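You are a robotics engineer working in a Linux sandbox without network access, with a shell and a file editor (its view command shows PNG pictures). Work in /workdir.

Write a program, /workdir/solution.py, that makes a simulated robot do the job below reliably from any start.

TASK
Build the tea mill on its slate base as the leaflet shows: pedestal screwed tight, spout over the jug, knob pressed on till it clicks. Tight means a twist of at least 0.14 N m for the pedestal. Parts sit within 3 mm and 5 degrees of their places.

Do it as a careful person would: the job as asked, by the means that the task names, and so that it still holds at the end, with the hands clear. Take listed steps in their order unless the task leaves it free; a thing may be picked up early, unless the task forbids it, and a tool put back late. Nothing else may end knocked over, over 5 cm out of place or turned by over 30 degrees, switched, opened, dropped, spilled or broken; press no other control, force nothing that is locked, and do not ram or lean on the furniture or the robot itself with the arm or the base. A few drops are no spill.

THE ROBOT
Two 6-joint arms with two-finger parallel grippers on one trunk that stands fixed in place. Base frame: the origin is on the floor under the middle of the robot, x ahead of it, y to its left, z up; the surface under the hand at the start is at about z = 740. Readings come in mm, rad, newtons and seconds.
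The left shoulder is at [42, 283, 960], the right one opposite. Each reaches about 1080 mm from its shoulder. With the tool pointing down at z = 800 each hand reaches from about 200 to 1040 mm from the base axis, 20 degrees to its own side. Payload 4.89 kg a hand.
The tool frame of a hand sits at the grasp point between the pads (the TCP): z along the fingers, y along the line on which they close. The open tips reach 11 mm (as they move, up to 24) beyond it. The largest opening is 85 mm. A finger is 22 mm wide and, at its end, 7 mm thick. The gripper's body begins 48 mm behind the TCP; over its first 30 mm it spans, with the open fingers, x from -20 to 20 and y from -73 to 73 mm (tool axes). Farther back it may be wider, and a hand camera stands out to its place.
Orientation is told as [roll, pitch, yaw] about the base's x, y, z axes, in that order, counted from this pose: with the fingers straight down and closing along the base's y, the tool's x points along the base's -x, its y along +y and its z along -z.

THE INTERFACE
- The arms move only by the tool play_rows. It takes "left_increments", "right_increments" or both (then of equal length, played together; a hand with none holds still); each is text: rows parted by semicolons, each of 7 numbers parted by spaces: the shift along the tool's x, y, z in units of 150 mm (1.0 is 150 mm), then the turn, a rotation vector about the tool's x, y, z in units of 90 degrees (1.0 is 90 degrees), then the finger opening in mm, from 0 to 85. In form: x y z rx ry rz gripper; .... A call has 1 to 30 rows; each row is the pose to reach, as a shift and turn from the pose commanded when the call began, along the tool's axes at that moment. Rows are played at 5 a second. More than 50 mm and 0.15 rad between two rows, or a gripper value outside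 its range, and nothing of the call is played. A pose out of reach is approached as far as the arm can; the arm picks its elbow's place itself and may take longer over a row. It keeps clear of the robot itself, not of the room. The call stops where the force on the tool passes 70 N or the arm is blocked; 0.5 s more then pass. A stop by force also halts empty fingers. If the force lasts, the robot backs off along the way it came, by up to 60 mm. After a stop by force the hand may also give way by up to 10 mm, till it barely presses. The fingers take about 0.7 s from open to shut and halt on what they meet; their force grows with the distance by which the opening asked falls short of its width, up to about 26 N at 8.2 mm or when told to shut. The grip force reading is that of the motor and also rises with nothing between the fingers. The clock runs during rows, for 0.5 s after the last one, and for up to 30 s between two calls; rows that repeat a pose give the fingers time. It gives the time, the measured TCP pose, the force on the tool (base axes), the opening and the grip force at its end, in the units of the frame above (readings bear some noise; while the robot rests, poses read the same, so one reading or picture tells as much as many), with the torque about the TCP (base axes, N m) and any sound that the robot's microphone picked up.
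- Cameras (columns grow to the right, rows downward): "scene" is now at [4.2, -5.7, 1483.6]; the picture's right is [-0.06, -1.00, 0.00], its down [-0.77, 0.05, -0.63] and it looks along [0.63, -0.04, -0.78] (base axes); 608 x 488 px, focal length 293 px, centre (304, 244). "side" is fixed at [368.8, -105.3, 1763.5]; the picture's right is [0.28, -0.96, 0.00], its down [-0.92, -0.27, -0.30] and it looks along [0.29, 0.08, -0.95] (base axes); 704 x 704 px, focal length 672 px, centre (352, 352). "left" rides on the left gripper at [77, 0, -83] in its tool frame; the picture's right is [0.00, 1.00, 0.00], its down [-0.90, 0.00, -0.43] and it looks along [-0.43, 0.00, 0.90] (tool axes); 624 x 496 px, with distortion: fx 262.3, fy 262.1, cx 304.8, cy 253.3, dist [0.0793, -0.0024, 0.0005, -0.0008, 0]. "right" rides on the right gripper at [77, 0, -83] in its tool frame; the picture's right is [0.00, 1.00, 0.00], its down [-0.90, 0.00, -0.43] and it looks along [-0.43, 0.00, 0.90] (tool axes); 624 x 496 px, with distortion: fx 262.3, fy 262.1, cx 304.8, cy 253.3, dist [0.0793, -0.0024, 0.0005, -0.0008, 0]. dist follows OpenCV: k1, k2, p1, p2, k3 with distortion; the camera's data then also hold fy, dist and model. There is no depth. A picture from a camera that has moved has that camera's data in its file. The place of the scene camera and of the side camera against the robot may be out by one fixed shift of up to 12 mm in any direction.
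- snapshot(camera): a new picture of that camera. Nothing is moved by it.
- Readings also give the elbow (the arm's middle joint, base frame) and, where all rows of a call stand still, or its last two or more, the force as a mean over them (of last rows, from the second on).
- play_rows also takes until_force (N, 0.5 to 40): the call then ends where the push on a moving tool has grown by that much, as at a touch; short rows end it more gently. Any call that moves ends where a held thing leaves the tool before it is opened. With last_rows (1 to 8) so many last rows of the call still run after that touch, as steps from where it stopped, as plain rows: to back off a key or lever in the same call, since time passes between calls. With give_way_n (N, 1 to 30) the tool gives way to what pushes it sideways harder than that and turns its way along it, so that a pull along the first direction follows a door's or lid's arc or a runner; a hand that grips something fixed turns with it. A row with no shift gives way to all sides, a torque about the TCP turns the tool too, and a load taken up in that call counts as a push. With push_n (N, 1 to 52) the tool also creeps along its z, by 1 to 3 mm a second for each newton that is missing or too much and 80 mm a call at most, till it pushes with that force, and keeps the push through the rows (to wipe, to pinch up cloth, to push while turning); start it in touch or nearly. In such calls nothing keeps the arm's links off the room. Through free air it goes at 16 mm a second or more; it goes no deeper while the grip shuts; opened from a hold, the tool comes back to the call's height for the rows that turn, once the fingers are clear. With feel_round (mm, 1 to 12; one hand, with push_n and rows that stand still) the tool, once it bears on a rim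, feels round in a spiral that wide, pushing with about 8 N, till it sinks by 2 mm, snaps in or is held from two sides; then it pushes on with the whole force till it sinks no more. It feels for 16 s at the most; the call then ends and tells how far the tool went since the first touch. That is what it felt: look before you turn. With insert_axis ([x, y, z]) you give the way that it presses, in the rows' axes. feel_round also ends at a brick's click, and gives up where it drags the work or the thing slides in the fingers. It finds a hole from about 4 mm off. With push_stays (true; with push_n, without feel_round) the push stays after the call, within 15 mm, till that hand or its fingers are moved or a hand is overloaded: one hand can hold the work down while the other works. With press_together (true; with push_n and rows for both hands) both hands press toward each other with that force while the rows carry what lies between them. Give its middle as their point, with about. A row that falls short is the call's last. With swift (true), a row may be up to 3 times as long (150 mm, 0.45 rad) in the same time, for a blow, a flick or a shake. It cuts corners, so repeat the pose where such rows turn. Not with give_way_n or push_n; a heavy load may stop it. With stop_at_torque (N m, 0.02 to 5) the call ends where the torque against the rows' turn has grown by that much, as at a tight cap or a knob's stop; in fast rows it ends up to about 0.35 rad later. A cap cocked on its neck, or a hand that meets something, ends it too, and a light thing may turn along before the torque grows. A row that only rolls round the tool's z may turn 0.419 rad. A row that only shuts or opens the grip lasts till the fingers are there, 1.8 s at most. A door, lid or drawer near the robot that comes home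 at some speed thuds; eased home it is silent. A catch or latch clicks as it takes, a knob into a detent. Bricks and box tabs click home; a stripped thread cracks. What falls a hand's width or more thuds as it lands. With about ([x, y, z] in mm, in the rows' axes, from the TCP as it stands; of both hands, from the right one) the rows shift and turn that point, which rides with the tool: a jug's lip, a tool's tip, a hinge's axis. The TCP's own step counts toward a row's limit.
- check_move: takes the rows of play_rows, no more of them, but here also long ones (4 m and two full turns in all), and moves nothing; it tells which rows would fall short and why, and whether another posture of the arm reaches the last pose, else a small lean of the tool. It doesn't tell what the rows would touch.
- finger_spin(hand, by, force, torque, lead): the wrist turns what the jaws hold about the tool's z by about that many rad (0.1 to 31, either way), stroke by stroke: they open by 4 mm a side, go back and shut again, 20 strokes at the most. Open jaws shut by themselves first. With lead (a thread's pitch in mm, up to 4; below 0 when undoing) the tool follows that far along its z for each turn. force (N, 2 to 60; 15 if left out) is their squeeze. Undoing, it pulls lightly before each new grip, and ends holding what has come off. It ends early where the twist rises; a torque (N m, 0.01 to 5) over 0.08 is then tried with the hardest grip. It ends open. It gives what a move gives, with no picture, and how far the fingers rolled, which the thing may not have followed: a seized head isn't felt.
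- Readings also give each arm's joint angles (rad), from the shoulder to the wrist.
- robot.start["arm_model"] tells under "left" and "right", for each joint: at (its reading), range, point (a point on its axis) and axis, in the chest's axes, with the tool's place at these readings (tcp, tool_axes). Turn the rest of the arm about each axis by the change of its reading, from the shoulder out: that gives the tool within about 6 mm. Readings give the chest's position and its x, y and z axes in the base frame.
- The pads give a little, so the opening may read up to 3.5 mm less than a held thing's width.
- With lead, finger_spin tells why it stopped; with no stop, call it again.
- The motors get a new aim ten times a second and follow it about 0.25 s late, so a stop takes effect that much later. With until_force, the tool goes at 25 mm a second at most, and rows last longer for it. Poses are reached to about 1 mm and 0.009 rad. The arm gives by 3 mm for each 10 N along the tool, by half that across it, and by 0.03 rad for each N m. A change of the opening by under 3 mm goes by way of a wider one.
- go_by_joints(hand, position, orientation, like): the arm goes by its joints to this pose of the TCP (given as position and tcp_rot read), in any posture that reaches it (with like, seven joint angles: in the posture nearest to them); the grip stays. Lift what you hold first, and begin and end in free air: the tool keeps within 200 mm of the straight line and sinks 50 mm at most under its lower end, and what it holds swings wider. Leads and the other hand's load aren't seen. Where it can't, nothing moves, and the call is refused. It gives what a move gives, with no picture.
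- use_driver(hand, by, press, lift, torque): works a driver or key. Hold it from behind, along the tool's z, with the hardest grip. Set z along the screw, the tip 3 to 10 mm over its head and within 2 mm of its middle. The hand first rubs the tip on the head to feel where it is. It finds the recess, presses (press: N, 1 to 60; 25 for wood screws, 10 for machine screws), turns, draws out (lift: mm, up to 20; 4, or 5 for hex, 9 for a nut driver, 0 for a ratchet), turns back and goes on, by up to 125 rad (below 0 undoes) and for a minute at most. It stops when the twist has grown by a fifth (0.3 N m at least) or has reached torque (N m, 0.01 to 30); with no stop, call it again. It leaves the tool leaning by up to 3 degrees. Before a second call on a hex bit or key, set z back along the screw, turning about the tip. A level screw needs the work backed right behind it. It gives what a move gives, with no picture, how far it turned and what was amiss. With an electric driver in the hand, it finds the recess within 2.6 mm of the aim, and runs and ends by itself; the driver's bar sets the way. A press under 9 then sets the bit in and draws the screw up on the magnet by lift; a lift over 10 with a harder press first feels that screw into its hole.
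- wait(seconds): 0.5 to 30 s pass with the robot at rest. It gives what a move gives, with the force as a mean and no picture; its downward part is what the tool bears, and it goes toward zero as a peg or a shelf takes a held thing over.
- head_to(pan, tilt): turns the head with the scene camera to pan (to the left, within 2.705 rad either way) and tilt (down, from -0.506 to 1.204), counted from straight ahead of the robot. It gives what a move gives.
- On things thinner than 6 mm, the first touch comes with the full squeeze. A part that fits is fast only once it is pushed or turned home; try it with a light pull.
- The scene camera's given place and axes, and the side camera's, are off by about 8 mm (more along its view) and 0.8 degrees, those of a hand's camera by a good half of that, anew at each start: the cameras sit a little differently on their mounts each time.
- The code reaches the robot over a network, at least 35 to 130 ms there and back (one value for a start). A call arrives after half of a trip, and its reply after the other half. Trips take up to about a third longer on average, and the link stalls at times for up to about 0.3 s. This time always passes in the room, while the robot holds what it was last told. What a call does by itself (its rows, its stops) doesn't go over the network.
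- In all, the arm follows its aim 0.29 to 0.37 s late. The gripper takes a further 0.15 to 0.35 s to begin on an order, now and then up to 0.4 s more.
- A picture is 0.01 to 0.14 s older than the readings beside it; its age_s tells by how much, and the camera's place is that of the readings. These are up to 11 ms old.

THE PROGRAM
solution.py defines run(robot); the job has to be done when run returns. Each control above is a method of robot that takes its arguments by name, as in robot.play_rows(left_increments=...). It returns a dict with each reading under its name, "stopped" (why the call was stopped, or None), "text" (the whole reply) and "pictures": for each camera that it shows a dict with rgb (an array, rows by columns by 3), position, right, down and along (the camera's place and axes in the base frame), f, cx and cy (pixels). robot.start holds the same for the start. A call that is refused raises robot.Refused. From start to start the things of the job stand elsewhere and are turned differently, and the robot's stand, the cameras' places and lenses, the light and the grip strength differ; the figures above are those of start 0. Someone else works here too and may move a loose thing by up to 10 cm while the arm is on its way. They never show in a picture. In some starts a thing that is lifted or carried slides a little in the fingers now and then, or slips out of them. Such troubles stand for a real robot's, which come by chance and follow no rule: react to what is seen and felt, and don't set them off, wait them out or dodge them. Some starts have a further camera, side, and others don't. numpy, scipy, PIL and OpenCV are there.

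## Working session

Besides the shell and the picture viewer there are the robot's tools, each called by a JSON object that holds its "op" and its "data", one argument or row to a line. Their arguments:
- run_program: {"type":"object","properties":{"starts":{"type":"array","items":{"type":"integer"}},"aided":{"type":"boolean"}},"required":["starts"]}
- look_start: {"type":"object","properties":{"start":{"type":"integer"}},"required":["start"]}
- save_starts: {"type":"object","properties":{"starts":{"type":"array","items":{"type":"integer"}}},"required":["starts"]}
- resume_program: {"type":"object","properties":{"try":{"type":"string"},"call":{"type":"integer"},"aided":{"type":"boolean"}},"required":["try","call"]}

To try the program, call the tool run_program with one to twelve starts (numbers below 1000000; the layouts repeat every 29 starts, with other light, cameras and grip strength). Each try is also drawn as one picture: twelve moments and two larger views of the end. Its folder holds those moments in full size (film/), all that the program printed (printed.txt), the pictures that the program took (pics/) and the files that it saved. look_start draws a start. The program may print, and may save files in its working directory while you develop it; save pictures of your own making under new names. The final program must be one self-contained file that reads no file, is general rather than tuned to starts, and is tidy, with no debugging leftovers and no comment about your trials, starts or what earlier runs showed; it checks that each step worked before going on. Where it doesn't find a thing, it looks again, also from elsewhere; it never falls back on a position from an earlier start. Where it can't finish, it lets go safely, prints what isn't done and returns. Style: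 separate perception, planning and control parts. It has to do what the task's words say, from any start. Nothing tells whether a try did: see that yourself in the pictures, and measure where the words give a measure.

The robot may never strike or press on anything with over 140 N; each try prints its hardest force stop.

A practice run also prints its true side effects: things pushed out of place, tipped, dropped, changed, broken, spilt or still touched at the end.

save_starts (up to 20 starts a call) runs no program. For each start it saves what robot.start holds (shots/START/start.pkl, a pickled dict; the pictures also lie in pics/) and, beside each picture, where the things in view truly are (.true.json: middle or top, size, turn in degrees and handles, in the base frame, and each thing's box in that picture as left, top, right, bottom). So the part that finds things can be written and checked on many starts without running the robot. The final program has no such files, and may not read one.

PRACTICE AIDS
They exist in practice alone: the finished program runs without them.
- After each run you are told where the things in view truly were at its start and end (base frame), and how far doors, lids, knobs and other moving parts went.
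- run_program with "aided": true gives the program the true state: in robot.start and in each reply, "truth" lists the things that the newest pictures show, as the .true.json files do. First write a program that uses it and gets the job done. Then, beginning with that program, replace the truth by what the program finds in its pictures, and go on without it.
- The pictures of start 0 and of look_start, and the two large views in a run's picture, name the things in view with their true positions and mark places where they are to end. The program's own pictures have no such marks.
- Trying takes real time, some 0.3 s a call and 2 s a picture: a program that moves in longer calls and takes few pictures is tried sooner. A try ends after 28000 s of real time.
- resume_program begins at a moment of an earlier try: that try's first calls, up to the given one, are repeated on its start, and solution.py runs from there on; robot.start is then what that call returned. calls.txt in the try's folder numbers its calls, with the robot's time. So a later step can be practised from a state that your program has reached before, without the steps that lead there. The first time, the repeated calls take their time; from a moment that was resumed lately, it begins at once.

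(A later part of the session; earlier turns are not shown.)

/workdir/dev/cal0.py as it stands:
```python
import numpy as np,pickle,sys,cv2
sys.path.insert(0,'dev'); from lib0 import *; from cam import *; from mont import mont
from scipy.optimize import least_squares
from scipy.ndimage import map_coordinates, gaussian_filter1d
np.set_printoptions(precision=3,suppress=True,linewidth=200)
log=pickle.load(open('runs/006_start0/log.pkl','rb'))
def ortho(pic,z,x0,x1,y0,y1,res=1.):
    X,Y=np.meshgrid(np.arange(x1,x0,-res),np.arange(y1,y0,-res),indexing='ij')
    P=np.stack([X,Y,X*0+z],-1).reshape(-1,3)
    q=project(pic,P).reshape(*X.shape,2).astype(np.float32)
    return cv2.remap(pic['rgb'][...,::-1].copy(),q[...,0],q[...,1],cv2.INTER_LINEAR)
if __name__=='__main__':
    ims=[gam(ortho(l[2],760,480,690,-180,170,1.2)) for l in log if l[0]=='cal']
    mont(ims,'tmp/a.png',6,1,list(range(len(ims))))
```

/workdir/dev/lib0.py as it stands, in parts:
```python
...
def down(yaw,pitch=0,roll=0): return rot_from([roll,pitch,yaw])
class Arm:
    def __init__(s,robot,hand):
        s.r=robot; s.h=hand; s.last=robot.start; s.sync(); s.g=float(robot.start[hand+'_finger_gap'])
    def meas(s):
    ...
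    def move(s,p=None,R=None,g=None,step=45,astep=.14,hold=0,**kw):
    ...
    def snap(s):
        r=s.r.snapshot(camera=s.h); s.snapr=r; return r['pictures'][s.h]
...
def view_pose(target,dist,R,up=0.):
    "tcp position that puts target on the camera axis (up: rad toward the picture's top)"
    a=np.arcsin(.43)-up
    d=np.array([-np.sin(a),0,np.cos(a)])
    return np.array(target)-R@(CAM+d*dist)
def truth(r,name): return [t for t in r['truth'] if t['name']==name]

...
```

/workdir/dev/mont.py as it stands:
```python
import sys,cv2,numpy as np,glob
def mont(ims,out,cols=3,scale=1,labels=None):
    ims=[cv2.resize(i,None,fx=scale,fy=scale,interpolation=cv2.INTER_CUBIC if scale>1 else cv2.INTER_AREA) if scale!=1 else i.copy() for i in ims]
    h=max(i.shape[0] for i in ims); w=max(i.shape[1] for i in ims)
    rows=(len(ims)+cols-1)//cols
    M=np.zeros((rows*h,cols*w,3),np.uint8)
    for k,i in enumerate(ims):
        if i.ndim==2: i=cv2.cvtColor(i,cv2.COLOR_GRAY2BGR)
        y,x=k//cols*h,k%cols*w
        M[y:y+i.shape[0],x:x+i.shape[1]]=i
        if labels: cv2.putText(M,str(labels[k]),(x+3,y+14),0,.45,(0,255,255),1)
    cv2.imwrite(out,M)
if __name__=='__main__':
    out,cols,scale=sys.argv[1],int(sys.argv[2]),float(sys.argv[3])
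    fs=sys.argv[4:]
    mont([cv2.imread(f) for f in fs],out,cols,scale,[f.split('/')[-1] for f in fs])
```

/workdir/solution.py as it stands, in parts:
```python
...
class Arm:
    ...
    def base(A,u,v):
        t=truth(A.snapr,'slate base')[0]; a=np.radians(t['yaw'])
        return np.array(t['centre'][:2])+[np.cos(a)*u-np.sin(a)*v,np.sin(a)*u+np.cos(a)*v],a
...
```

View /workdir/tmp/a.png

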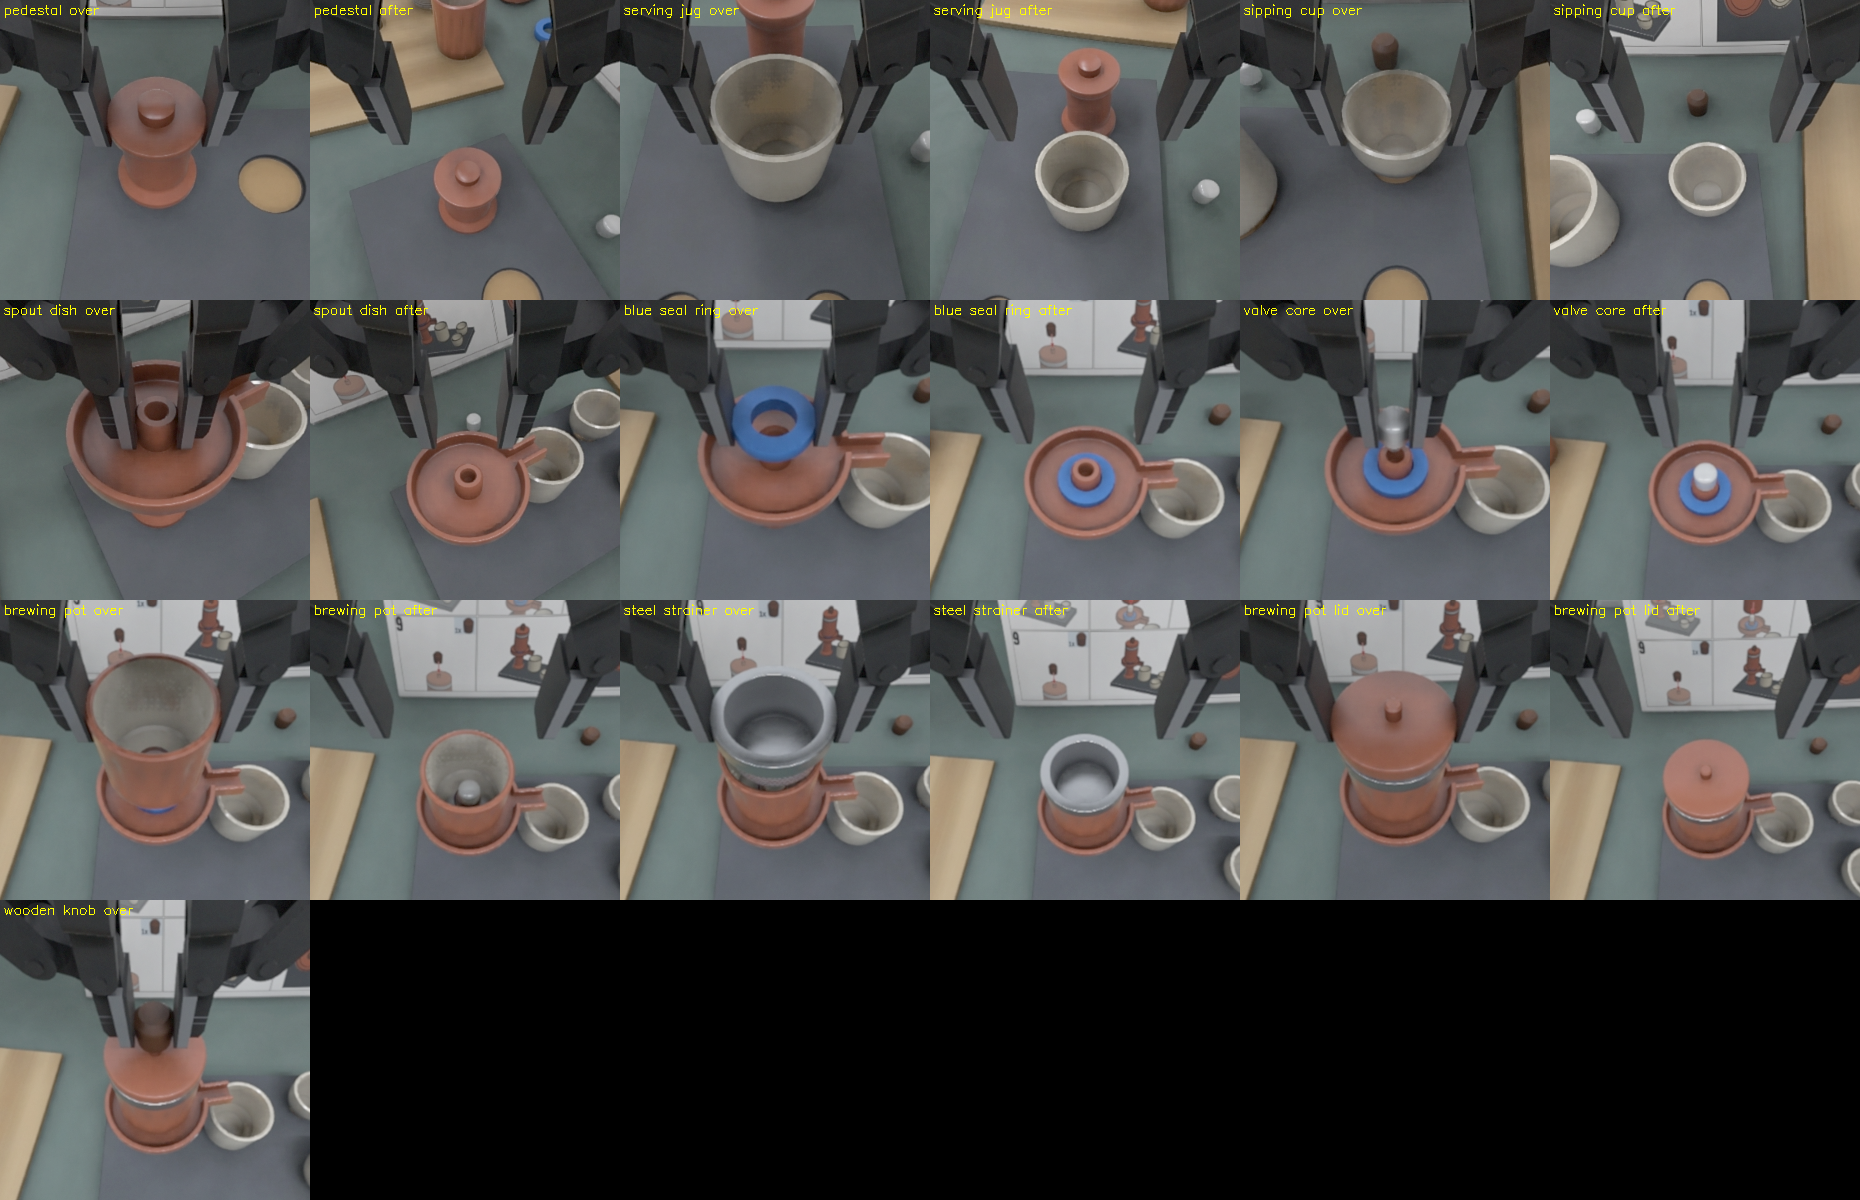

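```bash
cd /workdir; cat > dev/e6.py <<'EOF'
def run(robot):
    L=Arm(robot,'left'); Rr=Arm(robot,'right')
    log=[]
    def shot(A,name):
        pic=A.snap(); log.append((name,A.h,pic,A.last[A.h+'_position'],A.last[A.h+'_tcp_rot'],A.last[A.h+'_finger_gap'],A.snapr['truth']))
    def both(pl,pr):
        n=int(np.ceil(max(np.linalg.norm(np.array(pl)-L.p),np.linalg.norm(np.array(pr)-Rr.p))/48))
        rows=lambda A,p:A.rows([(A.p+(np.array(p)-A.p)*min(k,n)/n,down(0),85) for k in range(1,n+2)])
        L.last=Rr.last=robot.play_rows(left_increments=rows(L,pl),right_increments=rows(Rr,pr))
        L.p,Rr.p=np.array(pl,float),np.array(pr,float); L.R=Rr.R=down(0)
    for x,y in ((570,130),(720,130),(720,-130),(570,-130),(420,-130),(420,130)):
        both([x,y+260,1010],[x,y-260,1010]); shot(L,'survey'); shot(Rr,'survey')
    t=truth(robot.start,'slate base')[0]; a=np.radians(t['yaw']); c=np.array([t['centre'][0]+30*np.cos(a),t['centre'][1]+30*np.sin(a),760])
    L.move([420,480,1010])
    for A,s in ((Rr,-1),(L,1)):
        for yaw,pitch,dist in ((0,0.2,170),(1.5,0.25,180),(0,-0.25,200),(-1.5,0.,190)):
            R=down(yaw*s,pitch); p=view_pose(c,dist,R,up=.2); p[2]=max(p[2],855)
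            A.move(p,R,hold=1); shot(A,'cal')
        if A is Rr: A.move([420,-480,1010])
    pickle.dump((log,robot.start['truth'],robot.start['arm_model']),open('log.pkl','wb'))
EOF
cat dev/lib0.py dev/e6.py > solution.py
```

```text
(no output)
```

{"op": "run_program", "data": {
  "starts": [31,36,42,43],
  "aided": true
}}

```text
start 31: the program crashed; ended at 12 s after 19 calls; force stops 0; side effects: none; picture: runs/009_start31/film.png
truly, at the start (base frame, mm): slate base middle [598.0, 92.0, 756.0], turned -179.0 degrees; spout dish middle [504.0, -167.0, 762.0], turned -78.0 degrees; blue seal ring middle [380.0, 388.0, 744.0], turned -7.0 degrees; valve core middle [784.0, 385.0, 753.0], turned -78.0 degrees; brewing pot middle [630.0, 270.0, 777.0], turned -90.0 degrees; steel strainer middle [710.0, 270.0, 763.0], turned -90.0 degrees; brewing pot lid middle [633.0, 430.0, 756.0], turned 21.0 degrees; serving jug middle [816.0, -269.0, 768.0], turned -61.0 degrees; sipping cup middle [728.0, -231.0, 766.0], turned 86.0 degrees; sipping cup middle [604.0, -344.0, 758.0], turned 30.0 degrees; pedestal middle [491.0, 285.0, 776.0], turned 59.0 degrees; wooden knob middle [504.0, -53.0, 750.0], turned -131.0 degrees; mill ware board middle [630.0, -180.0, 744.0], turned -90.0 degrees; mill parts board middle [630.0, 320.0, 750.0], turned -90.0 degrees; tea mill leaflet middle [892.0, 79.0, 873.0], turned -83.0 degrees
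truly, at the end (base frame, mm): slate base middle [598.0, 92.0, 756.0], turned -179.0 degrees; spout dish middle [504.0, -167.0, 762.0], turned -78.0 degrees; blue seal ring middle [380.0, 388.0, 744.0], turned -7.0 degrees; valve core middle [784.0, 385.0, 753.0], turned -78.0 degrees; brewing pot middle [630.0, 270.0, 777.0], turned -90.0 degrees; steel strainer middle [710.0, 270.0, 763.0], turned -90.0 degrees; brewing pot lid middle [633.0, 430.0, 756.0], turned 21.0 degrees; serving jug middle [816.0, -269.0, 768.0], turned -61.0 degrees; sipping cup middle [728.0, -231.0, 766.0], turned 86.0 degrees; sipping cup middle [604.0, -344.0, 758.0], turned 30.0 degrees; pedestal middle [491.0, 285.0, 776.0], turned 59.0 degrees; wooden knob middle [504.0, -53.0, 750.0], turned -131.0 degrees; mill ware board middle [630.0, -180.0, 744.0], turned -90.0 degrees; mill parts board middle [630.0, 320.0, 750.0], turned -90.0 degrees
Traceback (most recent call last):
  File "solution.py", line 74, in run
    L.move([420,480,1010])
    ~~~~~~^^^^^^^^^^^^^^^^
  File "solution.py", line 35, in move
    r=s.play(P[:20 if len(P)>20 and np.linalg.norm(w)>2.5 else 30],**kw); P=P[20 if len(P)>20 and np.linalg.norm(w)>2.5 else 30:]
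  File "solution.py", line 20, in play
    s.last=s.r.play_rows(**{s.h+'_increments':s.rows(poses)},**kw)
           ~~~~~~~~~~~~~^^^^^^^^^^^^^^^^^^^^^^^^^^^^^^^^^^^^^^^^^^
Refused: 85.1 is not a number from 0 to 85

start 36: the program crashed; ended at 14 s after 20 calls; force stops 0; side effects: none; picture: runs/009_start36/film.png
truly, at the start (base frame, mm): slate base middle [506.0, 96.0, 756.0], turned -168.0 degrees; spout dish middle [602.0, -96.0, 763.0], turned 168.0 degrees; blue seal ring middle [353.0, 404.0, 744.0], turned 16.0 degrees; valve core middle [411.0, 378.0, 753.0], turned 66.0 degrees; brewing pot middle [558.0, 329.0, 777.0], turned 103.0 degrees; steel strainer middle [647.0, 381.0, 763.0], turned -165.0 degrees; brewing pot lid middle [551.0, 448.0, 751.0], turned -51.0 degrees; serving jug middle [587.0, -305.0, 766.0], turned -179.0 degrees; sipping cup middle [721.0, -336.0, 758.0], turned -128.0 degrees; sipping cup middle [496.0, -143.0, 766.0], turned 15.0 degrees; pedestal middle [770.0, 386.0, 772.0], turned 121.0 degrees; wooden knob middle [336.0, -181.0, 750.0], turned 65.0 degrees; mill parts board middle [580.0, 320.0, 750.0], turned -90.0 degrees; mill ware board middle [580.0, -151.0, 744.0], turned -85.0 degrees; tea mill leaflet middle [860.0, 17.0, 873.0], turned -86.0 degrees
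truly, at the end (base frame, mm): slate base middle [506.0, 96.0, 756.0], turned -168.0 degrees; spout dish middle [602.0, -96.0, 763.0], turned 168.0 degrees; blue seal ring middle [353.0, 404.0, 744.0], turned 16.0 degrees; valve core middle [411.0, 378.0, 753.0], turned 66.0 degrees; brewing pot middle [558.0, 329.0, 777.0], turned 103.0 degrees; steel strainer middle [647.0, 381.0, 763.0], turned -165.0 degrees; brewing pot lid middle [551.0, 448.0, 751.0], turned -51.0 degrees; serving jug middle [587.0, -305.0, 766.0], turned -179.0 degrees; sipping cup middle [721.0, -336.0, 758.0], turned -128.0 degrees; sipping cup middle [496.0, -143.0, 766.0], turned 15.0 degrees; pedestal middle [770.0, 386.0, 772.0], turned 121.0 degrees; wooden knob middle [336.0, -181.0, 750.0], turned 65.0 degrees; mill ware board middle [580.0, -151.0, 744.0], turned -85.0 degrees; mill parts board middle [580.0, 320.0, 750.0], turned -90.0 degrees
Traceback (most recent call last):
  File "solution.py", line 78, in run
    A.move(p,R,hold=1); shot(A,'cal')
    ~~~~~~^^^^^^^^^^^^
  File "solution.py", line 35, in move
    r=s.play(P[:20 if len(P)>20 and np.linalg.norm(w)>2.5 else 30],**kw); P=P[20 if len(P)>20 and np.linalg.norm(w)>2.5 else 30:]
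  File "solution.py", line 20, in play
    s.last=s.r.play_rows(**{s.h+'_increments':s.rows(poses)},**kw)
           ~~~~~~~~~~~~~^^^^^^^^^^^^^^^^^^^^^^^^^^^^^^^^^^^^^^^^^^
Refused: 85.3 is not a number from 0 to 85

start 42: the program crashed; ended at 12 s after 19 calls; force stops 0; side effects: none; picture: runs/009_start42/film.png
truly, at the start (base frame, mm): slate base middle [510.0, -12.0, 756.0], turned -167.0 degrees; spout dish middle [440.0, -301.0, 761.0], turned -80.0 degrees; blue seal ring middle [418.0, 163.0, 744.0], turned 167.0 degrees; valve core middle [472.0, 310.0, 753.0], turned 81.0 degrees; brewing pot middle [610.0, 169.0, 777.0], turned -7.0 degrees; steel strainer middle [559.0, 318.0, 763.0], turned 114.0 degrees; brewing pot lid middle [762.0, 315.0, 758.0], turned -133.0 degrees; serving jug middle [715.0, -112.0, 768.0], turned 110.0 degrees; sipping cup middle [653.0, -239.0, 766.0], turned -1.0 degrees; sipping cup middle [721.0, -364.0, 762.0], turned 106.0 degrees; pedestal middle [706.0, 109.0, 772.0], turned -177.0 degrees; wooden knob middle [513.0, -198.0, 758.0], turned 11.0 degrees; tea mill leaflet middle [888.0, -93.0, 873.0], turned -89.0 degrees; mill ware board middle [574.0, -307.0, 744.0], turned -105.0 degrees; mill parts board middle [632.0, 237.0, 750.0], turned -93.0 degrees
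truly, at the end (base frame, mm): slate base middle [510.0, -12.0, 756.0], turned -167.0 degrees; spout dish middle [440.0, -301.0, 761.0], turned -80.0 degrees; blue seal ring middle [418.0, 163.0, 744.0], turned 167.0 degrees; valve core middle [472.0, 310.0, 753.0], turned 81.0 degrees; brewing pot middle [610.0, 169.0, 777.0], turned -7.0 degrees; steel strainer middle [559.0, 318.0, 763.0], turned 114.0 degrees; brewing pot lid middle [762.0, 315.0, 758.0], turned -133.0 degrees; serving jug middle [715.0, -112.0, 768.0], turned 110.0 degrees; sipping cup middle [653.0, -239.0, 766.0], turned -1.0 degrees; sipping cup middle [721.0, -364.0, 762.0], turned 106.0 degrees; pedestal middle [706.0, 109.0, 772.0], turned -177.0 degrees; wooden knob middle [513.0, -198.0, 758.0], turned 11.0 degrees; mill ware board middle [574.0, -307.0, 744.0], turned -105.0 degrees; mill parts board middle [632.0, 237.0, 750.0], turned -93.0 degrees
Traceback (most recent call last):
  File "solution.py", line 74, in run
    L.move([420,480,1010])
    ~~~~~~^^^^^^^^^^^^^^^^
  File "solution.py", line 35, in move
    r=s.play(P[:20 if len(P)>20 and np.linalg.norm(w)>2.5 else 30],**kw); P=P[20 if len(P)>20 and np.linalg.norm(w)>2.5 else 30:]
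  File "solution.py", line 20, in play
    s.last=s.r.play_rows(**{s.h+'_increments':s.rows(poses)},**kw)
           ~~~~~~~~~~~~~^^^^^^^^^^^^^^^^^^^^^^^^^^^^^^^^^^^^^^^^^^
Refused: 85.3 is not a number from 0 to 85

start 43: the program crashed; ended at 14 s after 20 calls; force stops 0; side effects: none; picture: runs/009_start43/film.png
truly, at the start (base frame, mm): slate base middle [512.0, 61.0, 756.0], turned -2.0 degrees; spout dish middle [506.0, -189.0, 764.0], turned -20.0 degrees; blue seal ring middle [737.0, 277.0, 752.0], turned -91.0 degrees; valve core middle [602.0, 322.0, 761.0], turned -32.0 degrees; brewing pot middle [532.0, 235.0, 777.0], turned 81.0 degrees; steel strainer middle [702.0, 410.0, 763.0], turned 112.0 degrees; brewing pot lid middle [388.0, 301.0, 751.0], turned 23.0 degrees; serving jug middle [657.0, -227.0, 776.0], turned -97.0 degrees; sipping cup middle [629.0, -45.0, 761.0], turned 1.0 degrees; sipping cup middle [743.0, -310.0, 761.0], turned -148.0 degrees; pedestal middle [703.0, 17.0, 772.0], turned -81.0 degrees; wooden knob middle [680.0, 93.0, 750.0], turned -160.0 degrees; mill parts board middle [630.0, 320.0, 750.0], turned -90.0 degrees; mill ware board middle [627.0, -172.0, 744.0], turned -92.0 degrees; tea mill leaflet middle [888.0, 39.0, 873.0], turned -95.0 degrees
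truly, at the end (base frame, mm): slate base middle [512.0, 61.0, 756.0], turned -2.0 degrees; spout dish middle [506.0, -189.0, 764.0], turned -20.0 degrees; blue seal ring middle [737.0, 277.0, 752.0], turned -91.0 degrees; valve core middle [602.0, 322.0, 761.0], turned -32.0 degrees; brewing pot middle [532.0, 235.0, 777.0], turned 81.0 degrees; steel strainer middle [702.0, 410.0, 763.0], turned 112.0 degrees; brewing pot lid middle [388.0, 301.0, 751.0], turned 23.0 degrees; serving jug middle [657.0, -227.0, 776.0], turned -97.0 degrees; sipping cup middle [629.0, -45.0, 761.0], turned 1.0 degrees; sipping cup middle [743.0, -310.0, 761.0], turned -148.0 degrees; pedestal middle [703.0, 17.0, 772.0], turned -81.0 degrees; wooden knob middle [680.0, 93.0, 750.0], turned -160.0 degrees; mill ware board middle [627.0, -172.0, 744.0], turned -92.0 degrees; mill parts board middle [630.0, 320.0, 750.0], turned -90.0 degrees
Traceback (most recent call last):
  File "solution.py", line 78, in run
    A.move(p,R,hold=1); shot(A,'cal')
    ~~~~~~^^^^^^^^^^^^
  File "solution.py", line 35, in move
    r=s.play(P[:20 if len(P)>20 and np.linalg.norm(w)>2.5 else 30],**kw); P=P[20 if len(P)>20 and np.linalg.norm(w)>2.5 else 30:]
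  File "solution.py", line 20, in play
    s.last=s.r.play_rows(**{s.h+'_increments':s.rows(poses)},**kw)
           ~~~~~~~~~~~~~^^^^^^^^^^^^^^^^^^^^^^^^^^^^^^^^^^^^^^^^^^
Refused: 85.2 is not a number from 0 to 85
```

```bash
ls /workdir/runs
```

```text
003_start0
004_start0
005_start0
006_start0
007_start0
008_start0
009_start31
009_start36
009_start42
009_start43
```

```bash
cd /workdir; sed -i "s/s.g=float(robot.start\[hand+'_finger_gap'\])/s.g=min(85.,float(robot.start[hand+'_finger_gap']))/" dev/lib0.py; cat dev/lib0.py dev/e6.py > solution.py; rm -rf runs/009*
```

```text
(no output)
```

{"op": "run_program", "data": {
  "starts": [31,36,42,43,40,47,50,51,52,53],
  "aided": true
}}

```text
start 31: the program ran to its end; ended at 43 s after 36 calls; force stops 0; side effects: none; picture: runs/010_start31/film.png
truly, at the start (base frame, mm): slate base middle [598.0, 92.0, 756.0], turned -179.0 degrees; spout dish middle [504.0, -167.0, 762.0], turned -78.0 degrees; blue seal ring middle [380.0, 388.0, 744.0], turned -7.0 degrees; valve core middle [784.0, 385.0, 753.0], turned -78.0 degrees; brewing pot middle [630.0, 270.0, 777.0], turned -90.0 degrees; steel strainer middle [710.0, 270.0, 763.0], turned -90.0 degrees; brewing pot lid middle [633.0, 430.0, 756.0], turned 21.0 degrees; serving jug middle [816.0, -269.0, 768.0], turned -61.0 degrees; sipping cup middle [728.0, -231.0, 766.0], turned 86.0 degrees; sipping cup middle [604.0, -344.0, 758.0], turned 30.0 degrees; pedestal middle [491.0, 285.0, 776.0], turned 59.0 degrees; wooden knob middle [504.0, -53.0, 750.0], turned -131.0 degrees; mill ware board middle [630.0, -180.0, 744.0], turned -90.0 degrees; mill parts board middle [630.0, 320.0, 750.0], turned -90.0 degrees; tea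 mill leaflet middle [892.0, 79.0, 873.0], turned -83.0 degrees
truly, at the end (base frame, mm): slate base middle [598.0, 92.0, 756.0], turned -179.0 degrees; spout dish middle [504.0, -167.0, 762.0], turned -78.0 degrees; blue seal ring middle [380.0, 388.0, 744.0], turned -7.0 degrees; valve core middle [784.0, 385.0, 753.0], turned -78.0 degrees; brewing pot middle [630.0, 270.0, 777.0], turned -90.0 degrees; steel strainer middle [710.0, 270.0, 763.0], turned -90.0 degrees; brewing pot lid middle [633.0, 430.0, 756.0], turned 21.0 degrees; serving jug middle [816.0, -269.0, 768.0], turned -61.0 degrees; sipping cup middle [728.0, -231.0, 766.0], turned 86.0 degrees; sipping cup middle [604.0, -344.0, 758.0], turned 30.0 degrees; pedestal middle [491.0, 285.0, 776.0], turned 59.0 degrees; wooden knob middle [504.0, -53.0, 750.0], turned -131.0 degrees; mill ware board middle [630.0, -180.0, 744.0], turned -90.0 degrees; mill parts board middle [630.0, 320.0, 750.0], turned -90.0 degrees; folded blue work t-shirt middle [489.0, -664.0, 769.0], turned -89.0 degrees; tea mill leaflet middle [892.0, 79.0, 873.0], turned -83.0 degrees

start 36: the program ran to its end; ended at 42 s after 36 calls; force stops 0; side effects: none; picture: runs/010_start36/film.png
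truly, at the start (base frame, mm): slate base middle [506.0, 96.0, 756.0], turned -168.0 degrees; spout dish middle [602.0, -96.0, 763.0], turned 168.0 degrees; blue seal ring middle [353.0, 404.0, 744.0], turned 16.0 degrees; valve core middle [411.0, 378.0, 753.0], turned 66.0 degrees; brewing pot middle [558.0, 329.0, 777.0], turned 103.0 degrees; steel strainer middle [647.0, 381.0, 763.0], turned -165.0 degrees; brewing pot lid middle [551.0, 448.0, 751.0], turned -51.0 degrees; serving jug middle [587.0, -305.0, 766.0], turned -179.0 degrees; sipping cup middle [721.0, -336.0, 758.0], turned -128.0 degrees; sipping cup middle [496.0, -143.0, 766.0], turned 15.0 degrees; pedestal middle [770.0, 386.0, 772.0], turned 121.0 degrees; wooden knob middle [336.0, -181.0, 750.0], turned 65.0 degrees; mill parts board middle [580.0, 320.0, 750.0], turned -90.0 degrees; mill ware board middle [580.0, -151.0, 744.0], turned -85.0 degrees; tea mill leaflet middle [860.0, 17.0, 873.0], turned -86.0 degrees
truly, at the end (base frame, mm): slate base middle [506.0, 96.0, 756.0], turned -168.0 degrees; spout dish middle [602.0, -96.0, 763.0], turned 168.0 degrees; blue seal ring middle [353.0, 404.0, 744.0], turned 16.0 degrees; valve core middle [411.0, 378.0, 753.0], turned 66.0 degrees; brewing pot middle [558.0, 329.0, 777.0], turned 103.0 degrees; steel strainer middle [647.0, 381.0, 763.0], turned -165.0 degrees; brewing pot lid middle [551.0, 448.0, 751.0], turned -51.0 degrees; serving jug middle [587.0, -305.0, 766.0], turned -179.0 degrees; sipping cup middle [721.0, -336.0, 758.0], turned -128.0 degrees; sipping cup middle [496.0, -143.0, 766.0], turned 15.0 degrees; pedestal middle [770.0, 386.0, 772.0], turned 121.0 degrees; wooden knob middle [336.0, -181.0, 750.0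], turned 65.0 degrees; mill ware board middle [580.0, -151.0, 744.0], turned -85.0 degrees; mill parts board middle [580.0, 320.0, 750.0], turned -90.0 degrees; folded blue work t-shirt middle [439.0, -664.0, 769.0], turned -89.0 degrees; folded blue work t-shirt middle [456.0, -659.0, 749.0], turned -91.0 degrees

start 42: the program ran to its end; ended at 41 s after 36 calls; force stops 0; side effects: none; picture: runs/010_start42/film.png
truly, at the start (base frame, mm): slate base middle [510.0, -12.0, 756.0], turned -167.0 degrees; spout dish middle [440.0, -301.0, 761.0], turned -80.0 degrees; blue seal ring middle [418.0, 163.0, 744.0], turned 167.0 degrees; valve core middle [472.0, 310.0, 753.0], turned 81.0 degrees; brewing pot middle [610.0, 169.0, 777.0], turned -7.0 degrees; steel strainer middle [559.0, 318.0, 763.0], turned 114.0 degrees; brewing pot lid middle [762.0, 315.0, 758.0], turned -133.0 degrees; serving jug middle [715.0, -112.0, 768.0], turned 110.0 degrees; sipping cup middle [653.0, -239.0, 766.0], turned -1.0 degrees; sipping cup middle [721.0, -364.0, 762.0], turned 106.0 degrees; pedestal middle [706.0, 109.0, 772.0], turned -177.0 degrees; wooden knob middle [513.0, -198.0, 758.0], turned 11.0 degrees; tea mill leaflet middle [888.0, -93.0, 873.0], turned -89.0 degrees; mill ware board middle [574.0, -307.0, 744.0], turned -105.0 degrees; mill parts board middle [632.0, 237.0, 750.0], turned -93.0 degrees
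truly, at the end (base frame, mm): slate base middle [510.0, -12.0, 756.0], turned -167.0 degrees; spout dish middle [440.0, -301.0, 761.0], turned -80.0 degrees; blue seal ring middle [418.0, 163.0, 744.0], turned 167.0 degrees; valve core middle [472.0, 310.0, 753.0], turned 81.0 degrees; brewing pot middle [610.0, 169.0, 777.0], turned -7.0 degrees; steel strainer middle [559.0, 318.0, 763.0], turned 114.0 degrees; brewing pot lid middle [762.0, 315.0, 758.0], turned -133.0 degrees; serving jug middle [715.0, -112.0, 768.0], turned 110.0 degrees; sipping cup middle [653.0, -239.0, 766.0], turned -1.0 degrees; sipping cup middle [721.0, -364.0, 762.0], turned 106.0 degrees; pedestal middle [706.0, 109.0, 772.0], turned -177.0 degrees; wooden knob middle [513.0, -198.0, 758.0], turned 11.0 degrees; mill ware board middle [574.0, -307.0, 744.0], turned -105.0 degrees; mill parts board middle [632.0, 237.0, 750.0], turned -93.0 degrees; folded blue work t-shirt middle [489.0, -764.0, 769.0], turned -89.0 degrees; folded blue work t-shirt middle [506.0, -759.0, 749.0], turned -91.0 degrees

start 43: the program ran to its end; ended at 45 s after 36 calls; force stops 0; side effects: none; picture: runs/010_start43/film.png
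truly, at the start (base frame, mm): slate base middle [512.0, 61.0, 756.0], turned -2.0 degrees; spout dish middle [506.0, -189.0, 764.0], turned -20.0 degrees; blue seal ring middle [737.0, 277.0, 752.0], turned -91.0 degrees; valve core middle [602.0, 322.0, 761.0], turned -32.0 degrees; brewing pot middle [532.0, 235.0, 777.0], turned 81.0 degrees; steel strainer middle [702.0, 410.0, 763.0], turned 112.0 degrees; brewing pot lid middle [388.0, 301.0, 751.0], turned 23.0 degrees; serving jug middle [657.0, -227.0, 776.0], turned -97.0 degrees; sipping cup middle [629.0, -45.0, 761.0], turned 1.0 degrees; sipping cup middle [743.0, -310.0, 761.0], turned -148.0 degrees; pedestal middle [703.0, 17.0, 772.0], turned -81.0 degrees; wooden knob middle [680.0, 93.0, 750.0], turned -160.0 degrees; mill parts board middle [630.0, 320.0, 750.0], turned -90.0 degrees; mill ware board middle [627.0, -172.0, 744.0], turned -92.0 degrees; tea mill leaflet middle [888.0, 39.0, 873.0], turned -95.0 degrees
truly, at the end (base frame, mm): slate base middle [512.0, 61.0, 756.0], turned -2.0 degrees; spout dish middle [506.0, -189.0, 764.0], turned -20.0 degrees; blue seal ring middle [737.0, 277.0, 752.0], turned -91.0 degrees; valve core middle [602.0, 322.0, 761.0], turned -32.0 degrees; brewing pot middle [532.0, 235.0, 777.0], turned 81.0 degrees; steel strainer middle [702.0, 410.0, 763.0], turned 112.0 degrees; brewing pot lid middle [388.0, 301.0, 751.0], turned 23.0 degrees; serving jug middle [657.0, -227.0, 776.0], turned -97.0 degrees; sipping cup middle [629.0, -45.0, 761.0], turned 1.0 degrees; sipping cup middle [743.0, -310.0, 761.0], turned -148.0 degrees; pedestal middle [703.0, 17.0, 772.0], turned -81.0 degrees; wooden knob middle [680.0, 93.0, 750.0], turned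 -160.0 degrees; mill ware board middle [627.0, -172.0, 744.0], turned -92.0 degrees; folded blue work t-shirt middle [489.0, -664.0, 769.0], turned -89.0 degrees; folded blue work t-shirt middle [506.0, -659.0, 749.0], turned -91.0 degrees; mill parts board middle [630.0, 320.0, 750.0], turned -90.0 degrees

start 40: the program ran to its end; ended at 44 s after 36 calls; force stops 0; side effects: none; picture: runs/010_start40/film.png
truly, at the start (base frame, mm): slate base middle [406.0, -1.0, 756.0], turned 10.0 degrees; spout dish middle [485.0, -199.0, 763.0], turned -91.0 degrees; blue seal ring middle [549.0, 312.0, 752.0], turned 171.0 degrees; valve core middle [582.0, 75.0, 753.0], turned -32.0 degrees; brewing pot middle [381.0, 241.0, 769.0], turned 96.0 degrees; steel strainer middle [453.0, 432.0, 755.0], turned 108.0 degrees; brewing pot lid middle [687.0, 343.0, 759.0], turned -132.0 degrees; serving jug middle [570.0, -378.0, 766.0], turned -174.0 degrees; sipping cup middle [574.0, -191.0, 766.0], turned -72.0 degrees; sipping cup middle [684.0, -302.0, 766.0], turned -137.0 degrees; pedestal middle [581.0, 411.0, 772.0], turned -64.0 degrees; wooden knob middle [379.0, -180.0, 750.0], turned -100.0 degrees; mill parts board middle [580.0, 270.0, 750.0], turned -90.0 degrees; mill ware board middle [583.0, -220.0, 744.0], turned -86.0 degrees; tea mill leaflet middle [868.0, -13.0, 873.0], turned -89.0 degrees
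truly, at the end (base frame, mm): slate base middle [406.0, -1.0, 756.0], turned 10.0 degrees; spout dish middle [485.0, -199.0, 763.0], turned -91.0 degrees; blue seal ring middle [549.0, 312.0, 752.0], turned 171.0 degrees; valve core middle [582.0, 75.0, 753.0], turned -32.0 degrees; brewing pot middle [381.0, 241.0, 769.0], turned 96.0 degrees; steel strainer middle [453.0, 432.0, 755.0], turned 108.0 degrees; brewing pot lid middle [687.0, 343.0, 759.0], turned -132.0 degrees; serving jug middle [570.0, -378.0, 766.0], turned -174.0 degrees; sipping cup middle [574.0, -191.0, 766.0], turned -72.0 degrees; sipping cup middle [684.0, -302.0, 766.0], turned -137.0 degrees; pedestal middle [581.0, 411.0, 772.0], turned -64.0 degrees; wooden knob middle [379.0, -180.0, 750.0], turned -100.0 degrees; mill ware board middle [583.0, -220.0, 744.0], turned -86.0 degrees; folded blue work t-shirt middle [439.0, -714.0, 769.0], turned -89.0 degrees; folded blue work t-shirt middle [456.0, -709.0, 749.0], turned -91.0 degrees; mill parts board middle [580.0, 270.0, 750.0], turned -90.0 degrees

start 47: the program ran to its end; ended at 42 s after 36 calls; force stops 0; side effects: none; picture: runs/010_start47/film.png
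truly, at the start (base frame, mm): slate base middle [535.0, 70.0, 756.0], turned -90.0 degrees; spout dish middle [457.0, -157.0, 763.0], turned -35.0 degrees; blue seal ring middle [397.0, 146.0, 744.0], turned 170.0 degrees; valve core middle [435.0, 419.0, 753.0], turned 139.0 degrees; brewing pot middle [664.0, 97.0, 769.0], turned -48.0 degrees; steel strainer middle [515.0, 363.0, 763.0], turned 72.0 degrees; brewing pot lid middle [710.0, 368.0, 756.0], turned 40.0 degrees; serving jug middle [512.0, -332.0, 767.0], turned -179.0 degrees; sipping cup middle [650.0, -327.0, 758.0], turned 173.0 degrees; sipping cup middle [751.0, -242.0, 758.0], turned 23.0 degrees; pedestal middle [667.0, 208.0, 776.0], turned 156.0 degrees; wooden knob middle [649.0, -165.0, 758.0], turned -101.0 degrees; mill parts board middle [580.0, 320.0, 750.0], turned -90.0 degrees; mill ware board middle [580.0, -180.0, 744.0], turned -90.0 degrees; tea mill leaflet middle [845.0, 79.0, 873.0], turned -87.0 degrees
truly, at the end (base frame, mm): slate base middle [535.0, 70.0, 756.0], turned -90.0 degrees; spout dish middle [457.0, -157.0, 763.0], turned -35.0 degrees; blue seal ring middle [397.0, 146.0, 744.0], turned 170.0 degrees; valve core middle [435.0, 419.0, 753.0], turned 139.0 degrees; brewing pot middle [664.0, 97.0, 769.0], turned -48.0 degrees; steel strainer middle [515.0, 363.0, 763.0], turned 72.0 degrees; brewing pot lid middle [710.0, 368.0, 756.0], turned 40.0 degrees; serving jug middle [512.0, -332.0, 767.0], turned -179.0 degrees; sipping cup middle [650.0, -327.0, 758.0], turned 173.0 degrees; sipping cup middle [751.0, -242.0, 758.0], turned 23.0 degrees; pedestal middle [667.0, 208.0, 776.0], turned 156.0 degrees; wooden knob middle [649.0, -165.0, 758.0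], turned -101.0 degrees; mill ware board middle [580.0, -180.0, 744.0], turned -90.0 degrees; folded blue work t-shirt middle [439.0, -664.0, 769.0], turned -89.0 degrees; tea mill leaflet middle [845.0, 79.0, 873.0], turned -87.0 degrees; folded blue work t-shirt middle [456.0, -659.0, 749.0], turned -91.0 degrees

start 50: the program ran to its end; ended at 41 s after 36 calls; force stops 0; side effects: none; picture: runs/010_start50/film.png
truly, at the start (base frame, mm): slate base middle [529.0, -32.0, 756.0], turned -91.0 degrees; spout dish middle [481.0, -357.0, 763.0], turned 179.0 degrees; blue seal ring middle [515.0, 318.0, 751.0], turned 10.0 degrees; valve core middle [633.0, 172.0, 761.0], turned 2.0 degrees; brewing pot middle [412.0, 334.0, 769.0], turned -59.0 degrees; steel strainer middle [337.0, 227.0, 755.0], turned 61.0 degrees; brewing pot lid middle [598.0, 403.0, 751.0], turned 55.0 degrees; serving jug middle [674.0, -230.0, 776.0], turned -71.0 degrees; sipping cup middle [652.0, -82.0, 758.0], turned -92.0 degrees; sipping cup middle [648.0, -427.0, 758.0], turned 69.0 degrees; pedestal middle [759.0, 319.0, 772.0], turned -38.0 degrees; wooden knob middle [309.0, -60.0, 750.0], turned 169.0 degrees; mill ware board middle [581.0, -282.0, 744.0], turned -87.0 degrees; tea mill leaflet middle [852.0, -89.0, 873.0], turned -95.0 degrees; mill parts board middle [580.0, 220.0, 750.0], turned -90.0 degrees
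truly, at the end (base frame, mm): slate base middle [529.0, -32.0, 756.0], turned -91.0 degrees; spout dish middle [481.0, -357.0, 763.0], turned 179.0 degrees; blue seal ring middle [515.0, 318.0, 751.0], turned 10.0 degrees; valve core middle [633.0, 172.0, 761.0], turned 2.0 degrees; brewing pot middle [412.0, 334.0, 769.0], turned -59.0 degrees; steel strainer middle [337.0, 227.0, 755.0], turned 61.0 degrees; brewing pot lid middle [598.0, 403.0, 751.0], turned 55.0 degrees; serving jug middle [674.0, -230.0, 776.0], turned -71.0 degrees; sipping cup middle [652.0, -82.0, 758.0], turned -92.0 degrees; sipping cup middle [648.0, -427.0, 758.0], turned 69.0 degrees; pedestal middle [759.0, 319.0, 772.0], turned -38.0 degrees; wooden knob middle [309.0, -60.0, 750.0], turned 169.0 degrees; mill ware board middle [581.0, -282.0, 744.0], turned -87.0 degrees; tea mill leaflet middle [852.0, -89.0, 873.0], turned -95.0 degrees; mill parts board middle [580.0, 220.0, 750.0], turned -90.0 degrees; folded blue work t-shirt middle [439.0, -764.0, 769.0], turned -89.0 degrees

start 51: the program ran to its end; ended at 42 s after 36 calls; force stops 0; side effects: none; picture: runs/010_start51/film.png
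truly, at the start (base frame, mm): slate base middle [495.0, 17.0, 756.0], turned -2.0 degrees; spout dish middle [372.0, -170.0, 755.0], turned -140.0 degrees; blue seal ring middle [368.0, 278.0, 744.0], turned 145.0 degrees; valve core middle [566.0, 461.0, 753.0], turned -65.0 degrees; brewing pot middle [367.0, 157.0, 769.0], turned -155.0 degrees; steel strainer middle [503.0, 216.0, 761.0], turned -132.0 degrees; brewing pot lid middle [403.0, 476.0, 751.0], turned 79.0 degrees; serving jug middle [616.0, -293.0, 772.0], turned 75.0 degrees; sipping cup middle [475.0, -339.0, 758.0], turned 156.0 degrees; sipping cup middle [773.0, -214.0, 758.0], turned 148.0 degrees; pedestal middle [716.0, 423.0, 776.0], turned 134.0 degrees; wooden knob middle [653.0, -360.0, 750.0], turned -52.0 degrees; mill ware board middle [580.0, -180.0, 744.0], turned -90.0 degrees; tea mill leaflet middle [836.0, 74.0, 873.0], turned -89.0 degrees; mill parts board middle [580.0, 320.0, 750.0], turned -90.0 degrees
truly, at the end (base frame, mm): slate base middle [495.0, 17.0, 756.0], turned -2.0 degrees; spout dish middle [372.0, -170.0, 755.0], turned -140.0 degrees; blue seal ring middle [368.0, 278.0, 744.0], turned 145.0 degrees; valve core middle [566.0, 461.0, 753.0], turned -65.0 degrees; brewing pot middle [367.0, 157.0, 769.0], turned -155.0 degrees; steel strainer middle [503.0, 216.0, 761.0], turned -132.0 degrees; brewing pot lid middle [403.0, 476.0, 751.0], turned 79.0 degrees; serving jug middle [616.0, -293.0, 772.0], turned 75.0 degrees; sipping cup middle [475.0, -339.0, 758.0], turned 156.0 degrees; sipping cup middle [773.0, -214.0, 758.0], turned 148.0 degrees; pedestal middle [716.0, 423.0, 776.0], turned 134.0 degrees; wooden knob middle [653.0, -360.0,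 750.0], turned -52.0 degrees; mill ware board middle [580.0, -180.0, 744.0], turned -90.0 degrees; folded blue work t-shirt middle [439.0, -664.0, 769.0], turned -89.0 degrees; tea mill leaflet middle [836.0, 74.0, 873.0], turned -89.0 degrees; folded blue work t-shirt middle [456.0, -659.0, 749.0], turned -91.0 degrees

start 52: the program ran to its end; ended at 45 s after 36 calls; force stops 0; side effects: none; picture: runs/010_start52/film.png
truly, at the start (base frame, mm): slate base middle [616.0, 17.0, 756.0], turned 0.0 degrees; spout dish middle [538.0, -229.0, 758.0], turned -153.0 degrees; blue seal ring middle [482.0, 431.0, 744.0], turned 81.0 degrees; valve core middle [592.0, 273.0, 761.0], turned -40.0 degrees; brewing pot middle [716.0, 405.0, 769.0], turned 15.0 degrees; steel strainer middle [427.0, 299.0, 755.0], turned 58.0 degrees; brewing pot lid middle [764.0, 277.0, 759.0], turned -90.0 degrees; serving jug middle [868.0, -356.0, 768.0], turned -163.0 degrees; sipping cup middle [705.0, -96.0, 761.0], turned 175.0 degrees; sipping cup middle [663.0, -384.0, 758.0], turned 114.0 degrees; pedestal middle [856.0, 298.0, 772.0], turned -80.0 degrees; wooden knob middle [793.0, -236.0, 758.0], turned 107.0 degrees; mill ware board middle [680.0, -230.0, 744.0], turned -90.0 degrees; mill parts board middle [680.0, 270.0, 750.0], turned -90.0 degrees
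truly, at the end (base frame, mm): slate base middle [616.0, 17.0, 756.0], turned 0.0 degrees; spout dish middle [538.0, -229.0, 758.0], turned -153.0 degrees; blue seal ring middle [482.0, 431.0, 744.0], turned 81.0 degrees; valve core middle [592.0, 273.0, 761.0], turned -40.0 degrees; brewing pot middle [716.0, 405.0, 769.0], turned 15.0 degrees; steel strainer middle [427.0, 299.0, 755.0], turned 58.0 degrees; brewing pot lid middle [764.0, 277.0, 759.0], turned -90.0 degrees; serving jug middle [868.0, -356.0, 768.0], turned -163.0 degrees; sipping cup middle [705.0, -96.0, 761.0], turned 175.0 degrees; sipping cup middle [663.0, -384.0, 758.0], turned 114.0 degrees; pedestal middle [856.0, 298.0, 772.0], turned -80.0 degrees; wooden knob middle [793.0, -236.0, 758.0], turned 107.0 degrees; mill ware board middle [680.0, -230.0, 744.0], turned -90.0 degrees; tea mill leaflet middle [947.0, -59.0, 873.0], turned -84.0 degrees; mill parts board middle [680.0, 270.0, 750.0], turned -90.0 degrees; folded blue work t-shirt middle [539.0, -714.0, 769.0], turned -89.0 degrees

start 53: the program ran to its end; ended at 46 s after 36 calls; force stops 0; side effects: none; picture: runs/010_start53/film.png
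truly, at the start (base frame, mm): slate base middle [535.0, 20.0, 756.0], turned -90.0 degrees; spout dish middle [531.0, -272.0, 763.0], turned 102.0 degrees; blue seal ring middle [659.0, 243.0, 752.0], turned 75.0 degrees; valve core middle [632.0, 373.0, 753.0], turned -165.0 degrees; brewing pot middle [435.0, 288.0, 773.0], turned 81.0 degrees; steel strainer middle [706.0, -36.0, 755.0], turned 160.0 degrees; brewing pot lid middle [404.0, 196.0, 751.0], turned 101.0 degrees; serving jug middle [373.0, 41.0, 768.0], turned 62.0 degrees; sipping cup middle [637.0, -218.0, 766.0], turned -156.0 degrees; sipping cup middle [657.0, -325.0, 766.0], turned 39.0 degrees; pedestal middle [650.0, 157.0, 776.0], turned -175.0 degrees; wooden knob middle [685.0, 103.0, 750.0], turned -27.0 degrees; mill parts board middle [580.0, 270.0, 750.0], turned -90.0 degrees; mill ware board middle [586.0, -238.0, 744.0], turned -90.0 degrees
truly, at the end (base frame, mm): slate base middle [535.0, 20.0, 756.0], turned -90.0 degrees; spout dish middle [531.0, -272.0, 763.0], turned 102.0 degrees; blue seal ring middle [659.0, 243.0, 752.0], turned 75.0 degrees; valve core middle [632.0, 373.0, 753.0], turned -165.0 degrees; brewing pot middle [435.0, 288.0, 773.0], turned 81.0 degrees; steel strainer middle [706.0, -36.0, 755.0], turned 160.0 degrees; brewing pot lid middle [404.0, 196.0, 751.0], turned 101.0 degrees; serving jug middle [373.0, 41.0, 768.0], turned 62.0 degrees; sipping cup middle [637.0, -218.0, 766.0], turned -156.0 degrees; sipping cup middle [657.0, -325.0, 766.0], turned 39.0 degrees; pedestal middle [650.0, 157.0, 776.0], turned -175.0 degrees; wooden knob middle [685.0, 103.0, 750.0], turned -27.0 degrees; mill ware board middle [586.0, -238.0, 744.0],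 turned -90.0 degrees; mill parts board middle [580.0, 270.0, 750.0], turned -90.0 degrees; folded blue work t-shirt middle [439.0, -714.0, 769.0], turned -89.0 degrees; folded blue work t-shirt middle [456.0, -709.0, 749.0], turned -91.0 degrees
```

```bash
cd /workdir; cat > dev/v.py <<'EOF'
import cv2,numpy as np,pickle,sys,json,glob
from mont import mont; from cam import *; from lib0 import *
from cal0 import ortho
ims=[];lab=[]
for k,d in enumerate(sorted(glob.glob('runs/010*'))):
    log,T,_=pickle.load(open(d+'/log.pkl','rb'))
    l=log[[0,1,4,5,2,3,10,11,6,7][k]]
    ims.append(l[2]['rgb'][::-1,::-1,::-1]); lab.append(d[-2:])
mont(ims[:9],'tmp/a.png',3,1,lab)
EOF
python3 dev/v.py
```

```text
(no output)
```

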